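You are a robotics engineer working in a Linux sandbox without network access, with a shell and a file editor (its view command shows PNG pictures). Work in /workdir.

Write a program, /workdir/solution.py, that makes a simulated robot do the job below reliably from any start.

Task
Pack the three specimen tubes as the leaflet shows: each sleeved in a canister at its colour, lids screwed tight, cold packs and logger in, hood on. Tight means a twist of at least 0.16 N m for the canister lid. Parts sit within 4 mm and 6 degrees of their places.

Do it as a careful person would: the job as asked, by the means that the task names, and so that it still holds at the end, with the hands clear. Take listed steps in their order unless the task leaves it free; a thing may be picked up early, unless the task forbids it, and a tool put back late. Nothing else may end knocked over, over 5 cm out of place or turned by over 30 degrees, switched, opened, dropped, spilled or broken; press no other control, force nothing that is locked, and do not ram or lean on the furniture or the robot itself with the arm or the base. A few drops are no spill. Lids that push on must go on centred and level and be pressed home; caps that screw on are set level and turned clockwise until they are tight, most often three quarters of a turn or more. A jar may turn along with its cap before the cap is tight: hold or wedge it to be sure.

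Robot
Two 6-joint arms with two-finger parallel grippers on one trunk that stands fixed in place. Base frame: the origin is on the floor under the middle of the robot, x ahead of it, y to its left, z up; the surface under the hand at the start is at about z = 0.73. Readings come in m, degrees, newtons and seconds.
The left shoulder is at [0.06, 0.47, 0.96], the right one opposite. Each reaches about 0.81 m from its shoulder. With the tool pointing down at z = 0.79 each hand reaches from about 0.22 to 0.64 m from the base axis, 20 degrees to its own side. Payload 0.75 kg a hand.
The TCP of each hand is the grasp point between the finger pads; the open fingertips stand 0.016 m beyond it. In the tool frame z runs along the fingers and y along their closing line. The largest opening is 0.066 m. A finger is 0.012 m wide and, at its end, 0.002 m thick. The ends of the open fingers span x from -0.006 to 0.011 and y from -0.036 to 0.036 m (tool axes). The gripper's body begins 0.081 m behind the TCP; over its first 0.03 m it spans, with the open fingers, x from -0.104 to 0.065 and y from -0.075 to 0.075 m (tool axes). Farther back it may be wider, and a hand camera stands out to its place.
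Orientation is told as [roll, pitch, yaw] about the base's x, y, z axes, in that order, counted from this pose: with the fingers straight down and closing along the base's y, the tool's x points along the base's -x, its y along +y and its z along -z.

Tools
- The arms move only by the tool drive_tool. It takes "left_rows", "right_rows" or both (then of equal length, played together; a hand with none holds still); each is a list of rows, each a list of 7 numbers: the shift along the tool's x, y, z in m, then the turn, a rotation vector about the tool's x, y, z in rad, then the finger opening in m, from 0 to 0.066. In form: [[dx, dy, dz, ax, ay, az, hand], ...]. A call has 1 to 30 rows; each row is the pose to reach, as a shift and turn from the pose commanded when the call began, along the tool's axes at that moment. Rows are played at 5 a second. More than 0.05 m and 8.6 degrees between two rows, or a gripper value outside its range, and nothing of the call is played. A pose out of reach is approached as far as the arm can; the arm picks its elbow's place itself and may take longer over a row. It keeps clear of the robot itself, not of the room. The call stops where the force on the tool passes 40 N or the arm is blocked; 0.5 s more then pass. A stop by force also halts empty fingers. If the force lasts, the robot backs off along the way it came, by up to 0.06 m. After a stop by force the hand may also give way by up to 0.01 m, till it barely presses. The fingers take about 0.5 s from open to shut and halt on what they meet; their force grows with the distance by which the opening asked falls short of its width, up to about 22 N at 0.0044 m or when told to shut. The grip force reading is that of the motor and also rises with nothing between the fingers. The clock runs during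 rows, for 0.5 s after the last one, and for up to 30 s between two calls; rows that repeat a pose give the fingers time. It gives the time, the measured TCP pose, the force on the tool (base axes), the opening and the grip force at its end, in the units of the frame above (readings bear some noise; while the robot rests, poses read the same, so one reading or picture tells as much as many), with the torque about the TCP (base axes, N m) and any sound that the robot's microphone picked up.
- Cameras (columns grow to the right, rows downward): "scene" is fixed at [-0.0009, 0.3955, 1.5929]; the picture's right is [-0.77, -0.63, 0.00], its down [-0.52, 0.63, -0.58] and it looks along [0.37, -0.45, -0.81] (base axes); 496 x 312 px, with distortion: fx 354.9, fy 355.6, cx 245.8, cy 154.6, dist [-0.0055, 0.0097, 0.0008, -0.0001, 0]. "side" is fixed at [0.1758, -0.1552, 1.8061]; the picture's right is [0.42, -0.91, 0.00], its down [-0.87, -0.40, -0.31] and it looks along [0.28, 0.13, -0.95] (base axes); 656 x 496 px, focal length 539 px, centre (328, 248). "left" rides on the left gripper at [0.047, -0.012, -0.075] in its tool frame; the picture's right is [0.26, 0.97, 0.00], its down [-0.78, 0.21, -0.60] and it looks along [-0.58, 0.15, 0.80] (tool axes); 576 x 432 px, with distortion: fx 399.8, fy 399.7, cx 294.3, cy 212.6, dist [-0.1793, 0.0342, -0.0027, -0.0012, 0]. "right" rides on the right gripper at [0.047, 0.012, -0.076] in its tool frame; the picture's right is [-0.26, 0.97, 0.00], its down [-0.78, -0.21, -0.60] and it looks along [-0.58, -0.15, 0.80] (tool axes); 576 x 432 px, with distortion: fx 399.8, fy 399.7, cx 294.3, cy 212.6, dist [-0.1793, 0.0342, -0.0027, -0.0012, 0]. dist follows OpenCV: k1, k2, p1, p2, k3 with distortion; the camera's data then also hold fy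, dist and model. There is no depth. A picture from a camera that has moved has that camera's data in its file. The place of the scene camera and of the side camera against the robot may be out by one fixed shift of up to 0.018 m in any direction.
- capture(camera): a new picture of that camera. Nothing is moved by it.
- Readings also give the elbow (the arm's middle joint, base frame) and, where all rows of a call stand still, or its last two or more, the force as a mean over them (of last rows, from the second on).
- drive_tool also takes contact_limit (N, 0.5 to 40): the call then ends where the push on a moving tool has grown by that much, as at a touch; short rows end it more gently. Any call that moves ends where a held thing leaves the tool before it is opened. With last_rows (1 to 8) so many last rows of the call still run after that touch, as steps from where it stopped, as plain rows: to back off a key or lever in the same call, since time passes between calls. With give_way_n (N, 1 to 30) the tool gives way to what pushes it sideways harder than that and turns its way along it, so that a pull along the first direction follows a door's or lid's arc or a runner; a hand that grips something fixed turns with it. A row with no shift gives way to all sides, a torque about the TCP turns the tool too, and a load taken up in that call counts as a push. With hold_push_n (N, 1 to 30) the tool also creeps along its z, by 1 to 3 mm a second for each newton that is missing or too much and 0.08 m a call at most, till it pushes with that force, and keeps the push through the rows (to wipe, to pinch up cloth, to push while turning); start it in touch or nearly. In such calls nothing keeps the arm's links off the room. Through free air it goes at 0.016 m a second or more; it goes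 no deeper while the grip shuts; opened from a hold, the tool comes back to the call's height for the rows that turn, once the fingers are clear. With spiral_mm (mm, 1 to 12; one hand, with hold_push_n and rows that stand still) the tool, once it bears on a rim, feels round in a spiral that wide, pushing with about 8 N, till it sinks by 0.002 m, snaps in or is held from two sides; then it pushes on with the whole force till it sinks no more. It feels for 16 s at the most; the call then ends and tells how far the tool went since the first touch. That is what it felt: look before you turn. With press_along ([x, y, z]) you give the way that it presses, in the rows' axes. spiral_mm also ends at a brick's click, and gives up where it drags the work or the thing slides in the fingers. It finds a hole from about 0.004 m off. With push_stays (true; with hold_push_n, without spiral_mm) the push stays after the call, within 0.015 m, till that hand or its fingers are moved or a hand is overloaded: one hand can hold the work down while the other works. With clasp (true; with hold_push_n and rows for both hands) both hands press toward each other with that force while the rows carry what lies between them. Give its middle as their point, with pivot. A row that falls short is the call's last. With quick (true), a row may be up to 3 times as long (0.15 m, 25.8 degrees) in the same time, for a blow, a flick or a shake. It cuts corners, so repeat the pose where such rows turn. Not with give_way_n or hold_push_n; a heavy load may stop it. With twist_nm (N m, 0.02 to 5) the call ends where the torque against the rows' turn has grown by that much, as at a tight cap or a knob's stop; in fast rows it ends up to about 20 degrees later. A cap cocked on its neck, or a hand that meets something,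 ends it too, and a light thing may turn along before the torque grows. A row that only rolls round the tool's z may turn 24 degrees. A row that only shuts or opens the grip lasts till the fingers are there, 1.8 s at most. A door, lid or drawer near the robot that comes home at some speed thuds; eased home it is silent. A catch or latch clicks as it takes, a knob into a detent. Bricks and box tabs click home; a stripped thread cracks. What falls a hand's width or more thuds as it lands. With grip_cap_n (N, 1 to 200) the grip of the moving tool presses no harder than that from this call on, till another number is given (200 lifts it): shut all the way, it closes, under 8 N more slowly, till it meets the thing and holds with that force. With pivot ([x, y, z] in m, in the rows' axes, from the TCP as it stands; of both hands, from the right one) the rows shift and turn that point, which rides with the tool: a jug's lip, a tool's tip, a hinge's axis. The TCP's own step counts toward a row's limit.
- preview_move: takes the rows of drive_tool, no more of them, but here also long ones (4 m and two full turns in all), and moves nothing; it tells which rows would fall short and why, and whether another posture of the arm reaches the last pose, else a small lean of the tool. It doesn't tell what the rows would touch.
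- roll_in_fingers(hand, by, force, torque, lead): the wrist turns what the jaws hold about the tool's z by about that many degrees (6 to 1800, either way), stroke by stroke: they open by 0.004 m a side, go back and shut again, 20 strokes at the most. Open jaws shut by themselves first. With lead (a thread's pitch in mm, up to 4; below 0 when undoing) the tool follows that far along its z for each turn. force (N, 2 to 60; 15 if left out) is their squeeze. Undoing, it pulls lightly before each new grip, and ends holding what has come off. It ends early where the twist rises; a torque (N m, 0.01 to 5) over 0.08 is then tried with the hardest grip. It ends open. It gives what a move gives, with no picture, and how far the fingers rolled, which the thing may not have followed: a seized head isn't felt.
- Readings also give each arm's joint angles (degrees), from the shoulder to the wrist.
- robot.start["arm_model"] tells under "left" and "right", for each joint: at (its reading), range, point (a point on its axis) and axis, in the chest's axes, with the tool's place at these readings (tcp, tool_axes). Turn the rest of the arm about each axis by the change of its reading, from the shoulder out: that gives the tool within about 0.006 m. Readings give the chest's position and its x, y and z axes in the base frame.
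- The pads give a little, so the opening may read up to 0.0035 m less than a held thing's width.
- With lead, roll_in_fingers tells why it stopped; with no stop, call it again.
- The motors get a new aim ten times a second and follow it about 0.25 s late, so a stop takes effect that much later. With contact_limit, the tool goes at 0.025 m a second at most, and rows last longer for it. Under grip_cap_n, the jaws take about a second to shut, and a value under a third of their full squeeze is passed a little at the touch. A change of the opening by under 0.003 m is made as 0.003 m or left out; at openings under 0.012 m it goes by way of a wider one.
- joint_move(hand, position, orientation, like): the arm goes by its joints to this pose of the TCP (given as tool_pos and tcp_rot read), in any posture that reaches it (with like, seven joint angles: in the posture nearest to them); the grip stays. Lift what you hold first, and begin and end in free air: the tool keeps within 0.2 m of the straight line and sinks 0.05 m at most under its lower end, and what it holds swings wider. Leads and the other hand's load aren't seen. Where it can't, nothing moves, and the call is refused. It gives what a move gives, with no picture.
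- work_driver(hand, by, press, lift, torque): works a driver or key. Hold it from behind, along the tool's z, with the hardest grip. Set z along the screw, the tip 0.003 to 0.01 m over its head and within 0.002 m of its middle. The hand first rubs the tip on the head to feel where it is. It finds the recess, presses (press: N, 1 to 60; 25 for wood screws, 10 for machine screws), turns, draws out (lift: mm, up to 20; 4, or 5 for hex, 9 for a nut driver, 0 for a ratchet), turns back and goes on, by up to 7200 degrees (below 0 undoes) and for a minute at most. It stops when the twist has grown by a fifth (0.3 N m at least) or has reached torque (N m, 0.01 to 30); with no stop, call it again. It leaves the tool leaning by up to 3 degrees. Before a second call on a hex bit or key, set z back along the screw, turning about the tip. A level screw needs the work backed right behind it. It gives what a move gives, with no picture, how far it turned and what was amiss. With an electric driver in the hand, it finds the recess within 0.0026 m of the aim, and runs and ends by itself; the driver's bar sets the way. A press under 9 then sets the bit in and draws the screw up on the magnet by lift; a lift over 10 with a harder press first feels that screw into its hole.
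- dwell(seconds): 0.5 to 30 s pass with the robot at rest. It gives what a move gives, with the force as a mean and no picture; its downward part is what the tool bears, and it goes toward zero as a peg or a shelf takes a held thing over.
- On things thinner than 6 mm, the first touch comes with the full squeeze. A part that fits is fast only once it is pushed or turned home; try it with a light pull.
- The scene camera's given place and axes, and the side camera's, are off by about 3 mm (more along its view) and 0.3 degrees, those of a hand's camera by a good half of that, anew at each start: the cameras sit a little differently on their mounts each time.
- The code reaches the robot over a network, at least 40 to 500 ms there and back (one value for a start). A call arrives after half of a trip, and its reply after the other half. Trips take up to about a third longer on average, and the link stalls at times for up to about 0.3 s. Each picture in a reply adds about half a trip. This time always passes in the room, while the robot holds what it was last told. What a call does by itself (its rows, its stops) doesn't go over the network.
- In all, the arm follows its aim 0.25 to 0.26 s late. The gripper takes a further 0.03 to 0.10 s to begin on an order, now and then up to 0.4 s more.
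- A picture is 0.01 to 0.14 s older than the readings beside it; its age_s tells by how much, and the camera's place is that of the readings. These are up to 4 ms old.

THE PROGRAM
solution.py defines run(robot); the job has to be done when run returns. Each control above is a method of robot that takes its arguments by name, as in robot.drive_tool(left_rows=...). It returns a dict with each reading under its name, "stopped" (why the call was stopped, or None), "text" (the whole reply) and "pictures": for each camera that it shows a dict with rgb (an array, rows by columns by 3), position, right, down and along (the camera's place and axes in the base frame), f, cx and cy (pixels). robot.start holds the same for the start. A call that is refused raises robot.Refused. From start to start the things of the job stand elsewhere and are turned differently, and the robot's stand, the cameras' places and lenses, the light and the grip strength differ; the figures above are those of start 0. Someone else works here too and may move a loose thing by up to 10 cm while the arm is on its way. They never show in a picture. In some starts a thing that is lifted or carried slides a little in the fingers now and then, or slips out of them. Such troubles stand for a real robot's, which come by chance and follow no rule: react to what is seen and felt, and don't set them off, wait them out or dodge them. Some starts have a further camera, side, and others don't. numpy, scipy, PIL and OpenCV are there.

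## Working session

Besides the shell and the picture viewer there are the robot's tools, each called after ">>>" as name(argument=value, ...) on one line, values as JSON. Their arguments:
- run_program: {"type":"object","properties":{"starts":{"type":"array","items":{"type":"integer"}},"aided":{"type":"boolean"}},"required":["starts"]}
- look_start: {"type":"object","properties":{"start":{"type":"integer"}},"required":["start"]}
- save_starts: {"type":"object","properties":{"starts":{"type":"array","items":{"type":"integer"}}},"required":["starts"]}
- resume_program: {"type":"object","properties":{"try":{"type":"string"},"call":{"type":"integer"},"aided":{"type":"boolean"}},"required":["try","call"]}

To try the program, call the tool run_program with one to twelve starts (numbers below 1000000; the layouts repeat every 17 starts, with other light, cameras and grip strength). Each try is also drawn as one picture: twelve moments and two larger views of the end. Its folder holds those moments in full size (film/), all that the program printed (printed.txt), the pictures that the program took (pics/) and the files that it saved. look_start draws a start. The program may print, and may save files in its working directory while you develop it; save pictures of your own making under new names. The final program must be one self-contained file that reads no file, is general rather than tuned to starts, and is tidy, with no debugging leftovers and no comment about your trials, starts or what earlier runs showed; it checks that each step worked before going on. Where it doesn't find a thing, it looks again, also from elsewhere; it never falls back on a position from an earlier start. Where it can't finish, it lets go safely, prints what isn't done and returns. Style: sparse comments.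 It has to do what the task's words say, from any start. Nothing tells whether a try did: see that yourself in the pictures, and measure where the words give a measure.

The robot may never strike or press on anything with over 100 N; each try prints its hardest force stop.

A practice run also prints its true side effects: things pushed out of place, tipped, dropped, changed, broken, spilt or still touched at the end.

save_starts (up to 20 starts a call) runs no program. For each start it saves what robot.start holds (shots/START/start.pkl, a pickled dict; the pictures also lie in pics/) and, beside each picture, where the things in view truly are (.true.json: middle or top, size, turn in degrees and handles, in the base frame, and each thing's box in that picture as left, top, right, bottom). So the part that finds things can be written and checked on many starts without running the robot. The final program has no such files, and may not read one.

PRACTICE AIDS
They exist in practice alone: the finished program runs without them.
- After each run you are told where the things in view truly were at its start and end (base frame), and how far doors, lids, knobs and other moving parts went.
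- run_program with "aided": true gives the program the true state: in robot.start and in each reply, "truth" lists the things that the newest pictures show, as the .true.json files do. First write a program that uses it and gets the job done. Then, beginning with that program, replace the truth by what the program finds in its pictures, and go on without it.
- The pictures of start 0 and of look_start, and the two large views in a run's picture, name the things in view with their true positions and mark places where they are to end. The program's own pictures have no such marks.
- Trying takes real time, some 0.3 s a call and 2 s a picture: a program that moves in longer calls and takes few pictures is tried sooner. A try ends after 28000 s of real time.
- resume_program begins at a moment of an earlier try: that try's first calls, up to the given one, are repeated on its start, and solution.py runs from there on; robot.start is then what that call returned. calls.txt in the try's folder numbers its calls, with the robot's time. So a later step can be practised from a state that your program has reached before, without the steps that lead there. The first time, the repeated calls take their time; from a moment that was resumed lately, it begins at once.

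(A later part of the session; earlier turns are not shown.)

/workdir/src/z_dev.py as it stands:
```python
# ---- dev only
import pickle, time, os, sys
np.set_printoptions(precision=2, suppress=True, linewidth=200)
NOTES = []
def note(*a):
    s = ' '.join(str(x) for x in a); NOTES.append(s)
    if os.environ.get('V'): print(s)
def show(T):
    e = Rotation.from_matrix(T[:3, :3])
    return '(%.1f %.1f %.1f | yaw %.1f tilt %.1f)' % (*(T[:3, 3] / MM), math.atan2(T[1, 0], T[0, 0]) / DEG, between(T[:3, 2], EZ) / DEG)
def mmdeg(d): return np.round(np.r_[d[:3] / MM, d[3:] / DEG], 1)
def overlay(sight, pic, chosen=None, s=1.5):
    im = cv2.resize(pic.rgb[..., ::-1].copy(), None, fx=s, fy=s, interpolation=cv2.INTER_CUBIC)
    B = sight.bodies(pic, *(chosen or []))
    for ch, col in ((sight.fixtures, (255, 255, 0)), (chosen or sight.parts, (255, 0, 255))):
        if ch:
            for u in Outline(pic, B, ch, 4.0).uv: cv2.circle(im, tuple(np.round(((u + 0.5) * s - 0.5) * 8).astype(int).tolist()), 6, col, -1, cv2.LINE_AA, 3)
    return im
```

```bash
cd /workdir && ls -la . src && cat build.py && wc -l src/*.py
```

```text
.:
total 240
drwxr-xr-x  8 agent agent  4096 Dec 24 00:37 .
drwxr-xr-x 22 root  root   4096 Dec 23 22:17 ..
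-rw-r--r--  1 agent agent  1575 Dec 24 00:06 G.json
-rw-r--r--  1 agent agent   772 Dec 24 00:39 a.txt
-rw-r--r--  1 agent agent   559 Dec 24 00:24 build.py
-rw-r--r--  1 agent agent 26682 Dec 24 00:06 cal1.pkl
-rw-r--r--  1 agent agent  3135 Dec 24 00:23 cal1.py
-rw-r--r--  1 agent agent  3057 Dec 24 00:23 cal2.py
-rw-r--r--  1 agent agent   717 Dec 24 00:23 cal3.py
-rw-r--r--  1 agent agent  2617 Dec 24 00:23 cal4.py
-rw-r--r--  1 agent agent  1065 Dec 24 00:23 cal5.py
-rw-r--r--  1 agent agent  1238 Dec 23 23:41 dev.py
-rw-r--r--  1 agent agent  2953 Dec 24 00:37 dry.py
-rw-r--r--  1 agent agent  3811 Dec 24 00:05 geo0.py
-rw-r--r--  1 agent agent 78912 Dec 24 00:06 kin.pkl
-rw-r--r--  1 agent agent   442 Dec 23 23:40 mont.py
-rw-r--r--  1 agent agent  4679 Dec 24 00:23 old_a_kin.py
-rw-r--r--  1 agent agent 12562 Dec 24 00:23 old_b_shape.py
drwxr-xr-x  2 agent agent  4096 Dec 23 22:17 pics
-rw-r--r--  1 agent agent  2608 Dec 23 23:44 probe.py
drwxr-xr-x  7 agent agent  4096 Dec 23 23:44 runs
drwxr-xr-x 19 agent agent  4096 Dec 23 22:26 shots
-rw-r--r--  1 agent agent  7287 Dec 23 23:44 solution.py
drwxr-xr-x  2 agent agent  4096 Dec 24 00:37 src
drwxr-xr-x  3 agent agent  4096 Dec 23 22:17 start0
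-rw-r--r--  1 agent agent  2811 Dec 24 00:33 t.py
-rw-r--r--  1 agent agent   907 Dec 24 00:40 t2.py
-rw-r--r--  1 agent agent   223 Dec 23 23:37 up.py
drwxr-xr-x  2 agent agent  4096 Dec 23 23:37 v

src:
total 92
drwxr-xr-x 2 agent agent  4096 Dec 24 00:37 .
drwxr-xr-x 8 agent agent  4096 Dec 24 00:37 ..
-rw-r--r-- 1 agent agent  5399 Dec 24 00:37 a_kin.py
-rw-r--r-- 1 agent agent 14146 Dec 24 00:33 b_shape.py
-rw-r--r-- 1 agent agent  9107 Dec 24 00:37 c_model.py
-rw-r--r-- 1 agent agent 10880 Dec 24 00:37 d_arm.py
-rw-r--r-- 1 agent agent 16274 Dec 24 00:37 e_see.py
-rw-r--r-- 1 agent agent 16214 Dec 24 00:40 f_plan.py
-rw-r--r-- 1 agent agent   943 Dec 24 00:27 z_dev.py
import glob,sys,re
def source(dev=True,extra=None):
    s=''.join(open(f).read() for f in sorted(glob.glob('/workdir/src/[a-y]_*.py')))
    if dev: s+='\n\n'+open('/workdir/src/z_dev.py').read()+('\n'+open(extra).read() if extra else '')
    else: s=''.join(l for l in s.splitlines(True) if not l.rstrip().endswith('#dev'))
    return s
if __name__=='__main__':
    a=sys.argv[1:]; s=source(a[:1]!=['final'],a[0] if a and a[0]!='final' else None); compile(s,'solution.py','exec'); open('/workdir/solution.py','w').write(s); print(len(s.splitlines()),'lines')
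  188 src/a_kin.py
  299 src/b_shape.py
  175 src/c_model.py
  207 src/d_arm.py
  303 src/e_see.py
  315 src/f_plan.py
   18 src/z_dev.py
 1505 total
```

```bash
cd /workdir && cat src/a_kin.py src/b_shape.py
```

```text
"""Packs three specimen tubes into the shipper, in the order of the leaflet.

The world frame has its origin on the table under the middle of the tray. Lengths are in m, except in the shapes.
"""
import functools
import itertools
import math

import cv2
import numpy as np
from scipy.spatial.transform import Rotation

DEG, MM = math.pi / 180, 0.001
EYE = np.eye(3)
EX, EY, EZ = EYE


class Setback(Exception):
    """A step did not work and may be tried again."""


# ---------------------------------------------------------------- geometry

def vec(*a):
    return np.array(a, float)


def norm(v):
    return np.sqrt(np.sum(np.square(v), -1))


def unit(v):
    return v / np.maximum(norm(v), 1e-12)[..., None]


def spin(axis, angle):
    R = np.zeros(np.shape(angle) + (3, 3))
    i, j = (axis + 1) % 3, (axis + 2) % 3
    R[..., axis, axis] = 1
    R[..., i, i] = R[..., j, j] = np.cos(angle)
    R[..., j, i], R[..., i, j] = np.sin(angle), -np.sin(angle)
    return R


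def rx(angle):
    return spin(0, angle)


def ry(angle):
    return spin(1, angle)


def rz(angle):
    return spin(2, angle)


def rot(v):
    return cv2.Rodrigues(np.asarray(v, float))[0]


def rotvec(R):
    return Rotation.from_matrix(R).as_rotvec()


def between(a, b):
    return np.arccos(np.clip(np.sum(a * b, -1), -1, 1))


def pose(p=(0, 0, 0), R=EYE):
    T = np.zeros(np.broadcast_shapes(np.shape(p)[:-1], np.shape(R)[:-2]) + (4, 4))
    T[..., :3, :3], T[..., :3, 3], T[..., 3, 3] = R, p, 1
    return T


def inv(T):
    R = T[..., :3, :3].swapaxes(-1, -2)
    return pose(-(R @ T[..., :3, 3:])[..., 0], R)


def apply(T, pts):
    if np.ndim(pts) == 1:
        return T[..., :3, :3] @ pts + T[..., :3, 3]
    return pts @ T[..., :3, :3].swapaxes(-1, -2) + T[..., None, :3, 3]


def shifted(T, d):
    return pose(T[..., :3, 3] + d, T[..., :3, :3])


def backed(T, distance):
    return shifted(T, -distance * T[..., :3, 2])


def nudged(T, d):
    """T shifted by d[:3] and turned by d[3:] about its own origin, in world axes."""
    return pose(T[:3, 3] + d[:3], rot(d[3:]) @ T[:3, :3])


def gap(A, B):
    """The nudge that takes B to A."""
    return np.r_[A[:3, 3] - B[:3, 3], rotvec(A[:3, :3] @ B[:3, :3].T)]


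def turned(T, centre, R):
    return pose(centre - R @ centre, R) @ T


def levelled(T, axis):
    """T turned the shortest way until its given axis points up."""
    up = T[:3, :3] @ axis
    return nudged(T, np.r_[0, 0, 0, unit(np.cross(up, EZ)) * between(up, EZ)])


def grid(*axes):
    return np.stack(np.meshgrid(*axes, indexing='ij'), -1).reshape(-1, len(axes))


# ---------------------------------------------------------------- arm kinematics, in the shoulder's frame

DOWN = np.diag([-1.0, 1, -1])
FLANGE = np.array([[0.0, 0, 1], [0, 1, 0], [-1, 0, 0]])
UPPER, FORE, TOOL = vec(0.06, 0, 0.3), 0.3, 0.1998
UPPER_LEN, UPPER_LEAN = norm(UPPER), math.atan2(0.06, 0.3)
Q_LOW = vec(-110, -75, -57.5, -160, 10, -160) * DEG
Q_HIGH = vec(110, 69.3, 80, 160, 114, 160) * DEG


def from_rpy(rpy):
    r, p, y = np.asarray(rpy) * DEG
    return rz(y) @ ry(p) @ rx(r) @ DOWN


def to_rpy(R):
    return Rotation.from_matrix(R @ DOWN).as_euler('xyz', degrees=True)


def chain(q):
    """Tool pose, a point on each joint's axis, and these axes."""
    R1 = rz(q[..., 0])
    R2 = R1 @ ry(q[..., 1])
    R3 = R2 @ ry(q[..., 2])
    R4 = R3 @ rx(q[..., 3])
    R5 = R4 @ ry(q[..., 4])
    R = R5 @ rx(q[..., 5]) @ FLANGE
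    elbow = R2 @ UPPER
    wrist = elbow + FORE * R3[..., 0]
    points = np.stack([0 * elbow, 0 * elbow, elbow, wrist, wrist, wrist], -2)
    axes = np.stack([R1[..., 2], R1[..., 1], R1[..., 1], R3[..., 0], R4[..., 1], R5[..., 0]], -2)
    return pose(wrist + TOOL * R[..., 2], R), points, axes


def fk(q):
    return chain(q)[0]


def twists(axes, points, at):
    """How a pose at the point at is nudged by turns about these axes."""
    return np.vstack([np.cross(axes, at - points).T, axes.T])


def ik(T):
    """Joint angles with the elbow up; nan out of reach."""
    w = T[..., :3, 3] - TOOL * T[..., :3, 2]
    d = norm(w)
    with np.errstate(invalid='ignore'):
        lift = np.arccos((UPPER_LEN ** 2 + d * d - FORE ** 2) / (2 * UPPER_LEN * d))
        bend = np.arccos((d * d - UPPER_LEN ** 2 - FORE ** 2) / (2 * UPPER_LEN * FORE))
    q1 = np.arctan2(w[..., 1], w[..., 0])
    q2 = np.arctan2(norm(w[..., :2]), w[..., 2]) - lift - UPPER_LEAN
    q3 = bend + UPPER_LEAN - math.pi / 2
    M = ry(-q2 - q3) @ rz(-q1) @ T[..., :3, :3] @ FLANGE.T
    return np.stack([q1, q2, q3, np.arctan2(M[..., 1, 0], -M[..., 2, 0]), np.arccos(np.clip(M[..., 0, 0], -1, 1)),
                     np.arctan2(M[..., 0, 1], M[..., 0, 2])], -1)


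def weight_torques(q, load):
    """Torque of the arm's own weight and of a load (kg) on each joint."""
    T, points, axes = chain(q)
    elbow, wrist = points[..., 2, :], points[..., 3, :]
    masses = ((0.8, 0.7 * elbow, 2), (0.75, 0.45 * elbow + 0.55 * wrist, 3), (0.1, wrist + 0.04 * T[..., :3, 2], 5),
              (0.65, apply(T, vec(-0.025, 0, -0.1)), 6), (load, T[..., :3, 3], 6))
    return sum(np.sum(axes * np.cross(at[..., None, :] - points, -9.81 * mass * EZ), -1) * (np.arange(6) < joints)
               for mass, at, joints in masses)


def leaning(heading, tilt, roll=0.0):
    """Tool axes with the fingers pointing toward heading, tilt off the vertical."""
    return rz(heading) @ ry(-tilt) @ DOWN @ rz(roll)


# ---------------------------------------------------------------- shapes, built from convex solids (sizes in mm)

def rect(lx, ly, x=0.0, y=0.0, cut=0.0):
    a, b = lx / 2, ly / 2
    ring = [(a, -b), (a, b), (-a, b), (-a, -b)]
    if cut:
        ring = [(a, cut - b), (a, b - cut), (a - cut, b), (cut - a, b),
                (-a, b - cut), (-a, cut - b), (cut - a, -b), (a - cut, -b)]
    return np.array(ring) + (x, y)


def circle(d, x=0.0, y=0.0):
    t = np.arange(32) * math.pi / 16
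    return np.c_[np.cos(t), np.sin(t)] * d / 2 * 1.003 + (x, y)


class Solid:
    """A convex frustum from the outline low at z0 to the outline high at z1."""

    def __init__(self, low, z0, z1, top, wall=None, high=None, edges='blw'):
        high = low if high is None else high
        n = len(low)
        self.low = np.c_[low, np.full(n, z0)] / 1000
        self.high = np.c_[high, np.full(n, z1)] / 1000
        self.round, self.edges = n > 16, edges
        side = unit(np.cross(np.roll(self.low, -1, 0) - self.low, self.high - self.low))
        self.normals = np.vstack([side, EZ, -EZ])
        self.offsets = np.r_[np.sum(side * self.low, 1), z1 / 1000, -z0 / 1000]
        self.top = vec(*top)
        self.wall = self.top * 0.55 if wall is None else vec(*wall)
        self.corners = np.vstack([self.low, self.high])
        self.middle, self.half = (self.corners.max(0) + self.corners.min(0)) / 2, np.ptp(self.corners, axis=0) / 2

    def span(self, eye, dirs):
        """Where rays enter and leave, and through which faces."""
        slope = dirs @ self.normals.T
        slope[np.abs(slope) < 1e-9] = 1e-9
        t = (self.offsets - self.normals @ eye) / slope
        enter, leave = np.where(slope < 0, t, -9.0), np.where(slope > 0, t, 9.0)
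        i, j, k = enter.argmax(1), leave.argmin(1), np.arange(len(t))
        return enter[k, i], leave[k, j], i, j

    def distance(self, pts):
        """Signed distance of points from the box or cylinder round the solid."""
        d = np.abs(pts - self.middle)
        if self.round:
            d = np.stack([norm(d[..., :2]) - self.half[0], d[..., 2] - self.half[2]], -1)
        else:
            d = d - self.half
        return norm(np.maximum(d, 0)) + np.minimum(d.max(-1), 0)

    def lines(self, eye):
        """Edges as pairs of end points; b, l and w in edges stand for bottom, lid and wall."""
        out = [np.stack([ring, np.roll(ring, -1, 0)], 1)
               for ring, key in ((self.low, 'b'), (self.high, 'l')) if key in self.edges]
        if 'w' in self.edges and not self.round:
            out.append(np.stack([self.low, self.high], 1))
        elif 'w' in self.edges:
            a, b = self.low.mean(0), self.high.mean(0)
            ra, rb = norm(self.low[0] - a) / 1.003, norm(self.high[0] - b) / 1.003
            d = eye - a
            c = (ra + (rb - ra) * d[2] / (b[2] - a[2])) / max(math.hypot(d[0], d[1]), 1e-9)
            if abs(c) < 1:
                for sign in (1, -1):
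                    e = rz(math.atan2(d[1], d[0]) + sign * math.acos(c))[:, 0]
                    out.append(np.array([[a + ra * e, b + rb * e]]))
        return out


class Shape:
    """Solids less holes."""

    def __init__(self, solids, holes=()):
        self.solids, self.holes = list(solids), list(holes)
        self.corners = np.vstack([s.corners for s in self.solids])
        self.lo, self.hi = self.corners.min(0), self.corners.max(0)
        self.middle = (self.lo + self.hi) / 2
        self.radius = norm(self.corners - self.middle).max()
        self.round = any(s.round for s in self.solids)

    def trace(self, T, eye, dirs):
        """Distance (inf for a miss) and colour of what unit rays meet."""
        far, colour = np.full(len(dirs), np.inf), np.zeros((len(dirs), 3))
        eye, dirs = (eye - T[:3, 3]) @ T[:3, :3], dirs @ T[:3, :3]
        safe = np.where(np.abs(dirs) < 1e-9, 1e-9, dirs)
        a, b = (self.lo - eye) / safe, (self.hi - eye) / safe
        rays = np.flatnonzero(np.maximum(a, b).min(1) > np.maximum(np.minimum(a, b).max(1), 0))
        if not len(rays):
            return far, colour
        parts, n = self.solids + self.holes, len(self.solids)
        enter, leave, first, last = map(np.array, zip(*(s.span(eye, dirs[rays]) for s in parts)))
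        t = np.vstack([enter[:n], leave[n:]])
        good = (enter < leave) & (t > 0.004)
        if self.holes:
            inside = (enter[None] < t[:, None] + 1e-6) & (t[:, None] + 1e-6 < leave[None])
            good &= inside[:, :n].any(1) & ~inside[:, n:].any(1)
        t = np.where(good, t, np.inf)
        best = t.argmin(0)
        far[rays] = t.min(0)
        for k in np.unique(best):
            m, s = best == k, parts[k]
            up = (s.normals[first[k, m]] if k < n else -s.normals[last[k, m]]) @ T[2, :3]
            colour[rays[m]] = s.wall + np.clip(up, -0.3, 1)[:, None] * (s.top - s.wall)
        return far, colour

    def lines(self, T, eye):
        eye = (eye - T[:3, 3]) @ T[:3, :3]
        found = [g for s in self.solids + self.holes for g in s.lines(eye)]
        return apply(T, np.vstack(found)) if found else np.zeros((0, 2, 3))


class Body:
    """A shape at a pose; slop is how far its edges may lie from the model's, None for a mere occluder."""

    def __init__(self, shape, T=pose(), slop=None):
        self.shape, self.T, self.slop = shape, T, slop


def clearance(pts, radii, bodies, limit=0.05):
    """Least distance of each set of spheres from the bodies, up to limit."""
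    least = np.full(pts.shape[:-1], limit)
    for body in bodies:
        local = (pts - body.T[:3, 3]) @ body.T[:3, :3]
        near = np.maximum(body.shape.lo - local, local - body.shape.hi).max(-1) - radii < limit
        if near.any():
            d = np.min([solid.distance(local[near]) for solid in body.shape.solids], 0)
            least[near] = np.minimum(least[near], d - np.broadcast_to(radii, near.shape)[near])
    return least.min(-1)


def trace(bodies, eye, dirs):
    """Distance, colour and index of the nearest body along each ray (-1 for none)."""
    far, colour, who = np.full(len(dirs), np.inf), np.zeros((len(dirs), 3)), np.full(len(dirs), -1)
    for k, body in enumerate(bodies):
        to = apply(body.T, body.shape.middle) - eye
        rays = np.flatnonzero(to @ to - np.maximum(dirs @ to, 0) ** 2 < body.shape.radius ** 2)
        if len(rays):
            t, c = body.shape.trace(body.T, eye, dirs[rays])
            m = t < far[rays]
            far[rays[m]], colour[rays[m]], who[rays[m]] = t[m], c[m], k
    return far, colour, who


# ---------------------------------------------------------------- pictures

TONE_AXES = np.array([[1 / 3, 1 / 3, 1 / 3], [1.0, -1.0, 0.0], [0.5, 0.5, -1.0]])


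def tone(rgb):
    """Log brightness and two log colour ratios."""
    return np.log(np.maximum(rgb, 0) + 20.0) @ TONE_AXES.T


class Picture:
    def __init__(self, data):
        self.rgb = np.ascontiguousarray(data['rgb'], np.uint8)
        self.h, self.w = self.rgb.shape[:2]
        self.f = vec(data['f'], data.get('fy', data['f']))
        self.c = vec(data['cx'], data['cy'])
        self.dist = np.asarray(data.get('dist', np.zeros(5)), float)
        u, _, vt = np.linalg.svd(np.array([data['right'], data['down'], data['along']], float).T)
        self.read = pose(data['position'], u @ vt)
        self.T = self.read
        self.screens, self.mask = [], None

    def bend(self, xy):
        k1, k2, p1, p2, k3 = self.dist
        x, y = xy[..., 0], xy[..., 1]
        r = x * x + y * y
        g = 1 + r * (k1 + r * (k2 + r * k3))
        return np.stack([x * g + 2 * p1 * x * y + p2 * (r + 2 * x * x),
                         y * g + p1 * (r + 2 * y * y) + 2 * p2 * x * y], -1)

    def project(self, pts, T=None):
        """Pixels of points; far outside the picture for what lies beside or behind the camera."""
        T = self.T if T is None else T
        p = (pts - T[:3, 3]) @ T[:3, :3]
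        xy = p[..., :2] / np.maximum(p[..., 2:], 1e-4)
        wild = (np.abs(xy).max(-1) > 1.25) | (p[..., 2] < 0.01)
        return np.where(wild[..., None], -999.0, self.bend(np.clip(xy, -2, 2)) * self.f + self.c)

    def rays(self, uv):
        want = (np.asarray(uv, float) - self.c) / self.f
        xy = want.copy()
        for _ in range(10):
            xy += want - self.bend(xy)
        d = np.c_[xy, np.ones(len(xy))]
        return unit(d) @ self.T[:3, :3].T

    def within(self, uv, margin=2):
        u, v = uv[..., 0], uv[..., 1]
        return (u > margin) & (u < self.w - 1 - margin) & (v > margin) & (v < self.h - 1 - margin)

    def sample(self, uv, image=None):
        """Colours at pixels given as rows by columns by 2."""
        uv = uv.astype(np.float32)
        return cv2.remap(self.rgb if image is None else image, uv[..., 0], uv[..., 1],
                         cv2.INTER_LINEAR, borderMode=cv2.BORDER_REPLICATE).astype(np.float32)


class Outline:
    """Points on the edges of the chosen bodies that should show in a picture, with the colour step across each."""

    def __init__(self, pic, bodies, chosen, pitch=5.0):
        eye = pic.T[:3, 3]
        pts, along, owner = [], [], []
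        for body in chosen:
            ends = body.shape.lines(body.T, eye)
            d = ends[:, 1] - ends[:, 0]
            mid = ends.mean(1) - eye
            seen = norm(np.cross(d, mid)) / np.maximum(norm(mid), 0.05) ** 2 * pic.f[0]
            total = np.r_[0, np.cumsum(seen / pitch)]
            at = np.arange(0.5, total[-1])
            i = np.searchsorted(total, at) - 1
            pts.append(ends[i, 0] + d[i] * ((at - total[i]) / (total[i + 1] - total[i]))[:, None])
            along.append(unit(d[i]))
            owner.append(np.full(len(i), bodies.index(body)))
        self.pts, along, self.owner = map(np.concatenate, (pts, along, owner))
        self.uv = pic.project(self.pts)
        self.normal = unit((pic.project(self.pts + 1e-4 * along) - self.uv)[:, ::-1] * (-1, 1))
        self.keep(pic.within(self.uv, 4))
        n = len(self.pts)
        rays = pic.rays(np.vstack([self.uv + s * self.normal for s in (-0.7, 0.7, -2.0, 2.0)]))
        far, colour, who = trace(bodies, eye, rays)
        far, who, shade = far.reshape(4, n), who.reshape(4, n), tone(colour).reshape(4, n, 3)
        reach = norm(self.pts - eye)
        slack = 0.0015 + 3 * reach / pic.f[0]
        slop = np.array([b.slop for b in bodies] + [0.0], float)
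        self.scale = pic.f[0] / reach
        self.blur = np.hypot(slop[self.owner] * self.scale, 0.6)
        self.step = shade[1] - shade[0]
        self.sides, self.inner = shade[2:].transpose(1, 0, 2), (who[2:] == self.owner).T
        mine = who[:2] == self.owner
        slack = slack + mine * np.array([b.shape.round for b in bodies])[self.owner] * np.sqrt(0.05 / self.scale)
        own = mine & (np.abs(far[:2] - reach) < slack)
        clean = norm(shade[3] - shade[2] - self.step) < 0.8 * norm(self.step)
        self.keep(own.any(0) & (far[:2] > reach - slack).all(0) & ~np.isnan(slop[who]).any(0) & clean
                  & (norm(self.step) > 0.16))

    def __len__(self):
        return len(self.pts)

    def keep(self, mask):
        for name, value in vars(self).items():
            setattr(self, name, value[mask])

    def search(self, pic, reach):
        """For each point the offsets (px) of edges across it and how well each matches."""
        offsets = np.arange(-int(reach) - 2, int(reach) + 2.1, 0.5)
        line = self.uv[:, None] + offsets[None, :, None] * self.normal[:, None]
        tangent = self.normal[:, None, ::-1] * (1, -1)
        rgb = sum(pic.sample(line + s * tangent) for s in (-1.5, 0, 1.5)) / 3
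        shade = tone(rgb)
        step = shade[:, 8:] - shade[:, :-8]
        size, want = norm(step), norm(self.step)[:, None]
        agree = np.einsum('nkc,nc->nk', step, self.step) / (size * want + 1e-9)
        match = np.clip(size / (0.1 + 0.3 * want), 0, 1) ** 2 * np.clip(0.4 + 0.6 * agree, 0.03, 1) ** 2
        root = np.sqrt(rgb + 4)
        slope = norm(root[:, 5:-1] - root[:, 1:-5])
        a, b, c = slope[:, :-2], slope[:, 1:-1], slope[:, 2:]
        match = np.where((b >= a) & (b > c) & pic.within(line[:, 4:-4]), match, 0)
        where = offsets[4:-4] + 0.25 * np.clip((c - a) / (2 * b - a - c + 1e-9), -1, 1)
        best = np.argsort(-match, axis=1)[:, :6]
        self.found, self.match = np.take_along_axis(where, best, 1), np.take_along_axis(match, best, 1)

    def pull(self, at, spread):
        """Offset from at to the edge that each point most likely belongs to, and the trust in it."""
        miss = self.found - at[:, None]
        like = self.match * np.exp(-0.5 * (miss / spread[:, None]) ** 2)
        total = like.sum(1) + 1e-12
        return (like * miss).sum(1) / total, like.max(1) / (total + 0.15)

    def rates(self, pic, centre):
        """Pixels along the normal for a nudge of the points about centre."""
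        g = np.sum((pic.project(self.pts + 1e-5 * EYE[:, None]) - self.uv) * self.normal, 2).T / 1e-5
        return np.c_[g, np.cross(self.pts - centre, g)]


def align(terms, prior, offset, doubt):
    """The nudge that lays outlines on their edges, the information in them and the support of each point.

    terms are (outline, rates, picture); the pose is offset from where prior (an information matrix) has it,
    and doubt (a covariance) is how far off it may be.
    """
    spreads = [np.sqrt(np.einsum('ni,ij,nj->n', J, doubt, J)) for _, J, _ in terms]
    for (outline, _, pic), spread in zip(terms, spreads):
        outline.search(pic, min(40, 4 + 2.5 * np.percentile(spread, 80)))
    d = np.zeros(6)
    for share in (1, 0.7, 0.5, 0.35, 0.25, 0.2):
        A, b = np.zeros((6, 6)), -prior @ (offset + d)
        for (outline, J, _), spread in zip(terms, spreads):
            width = np.hypot(share * spread, outline.blur)
            miss, trust = outline.pull(J @ d, 1.3 * width)
            w = trust / width ** 2 / 6
            A, b = A + J.T @ (J * w[:, None]), b + J.T @ (w * miss)
        d += np.linalg.solve(A + prior, b)
    return d, A, np.concatenate([o.pull(J @ d, 0.5 + o.blur)[1] for o, J, _ in terms])
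```

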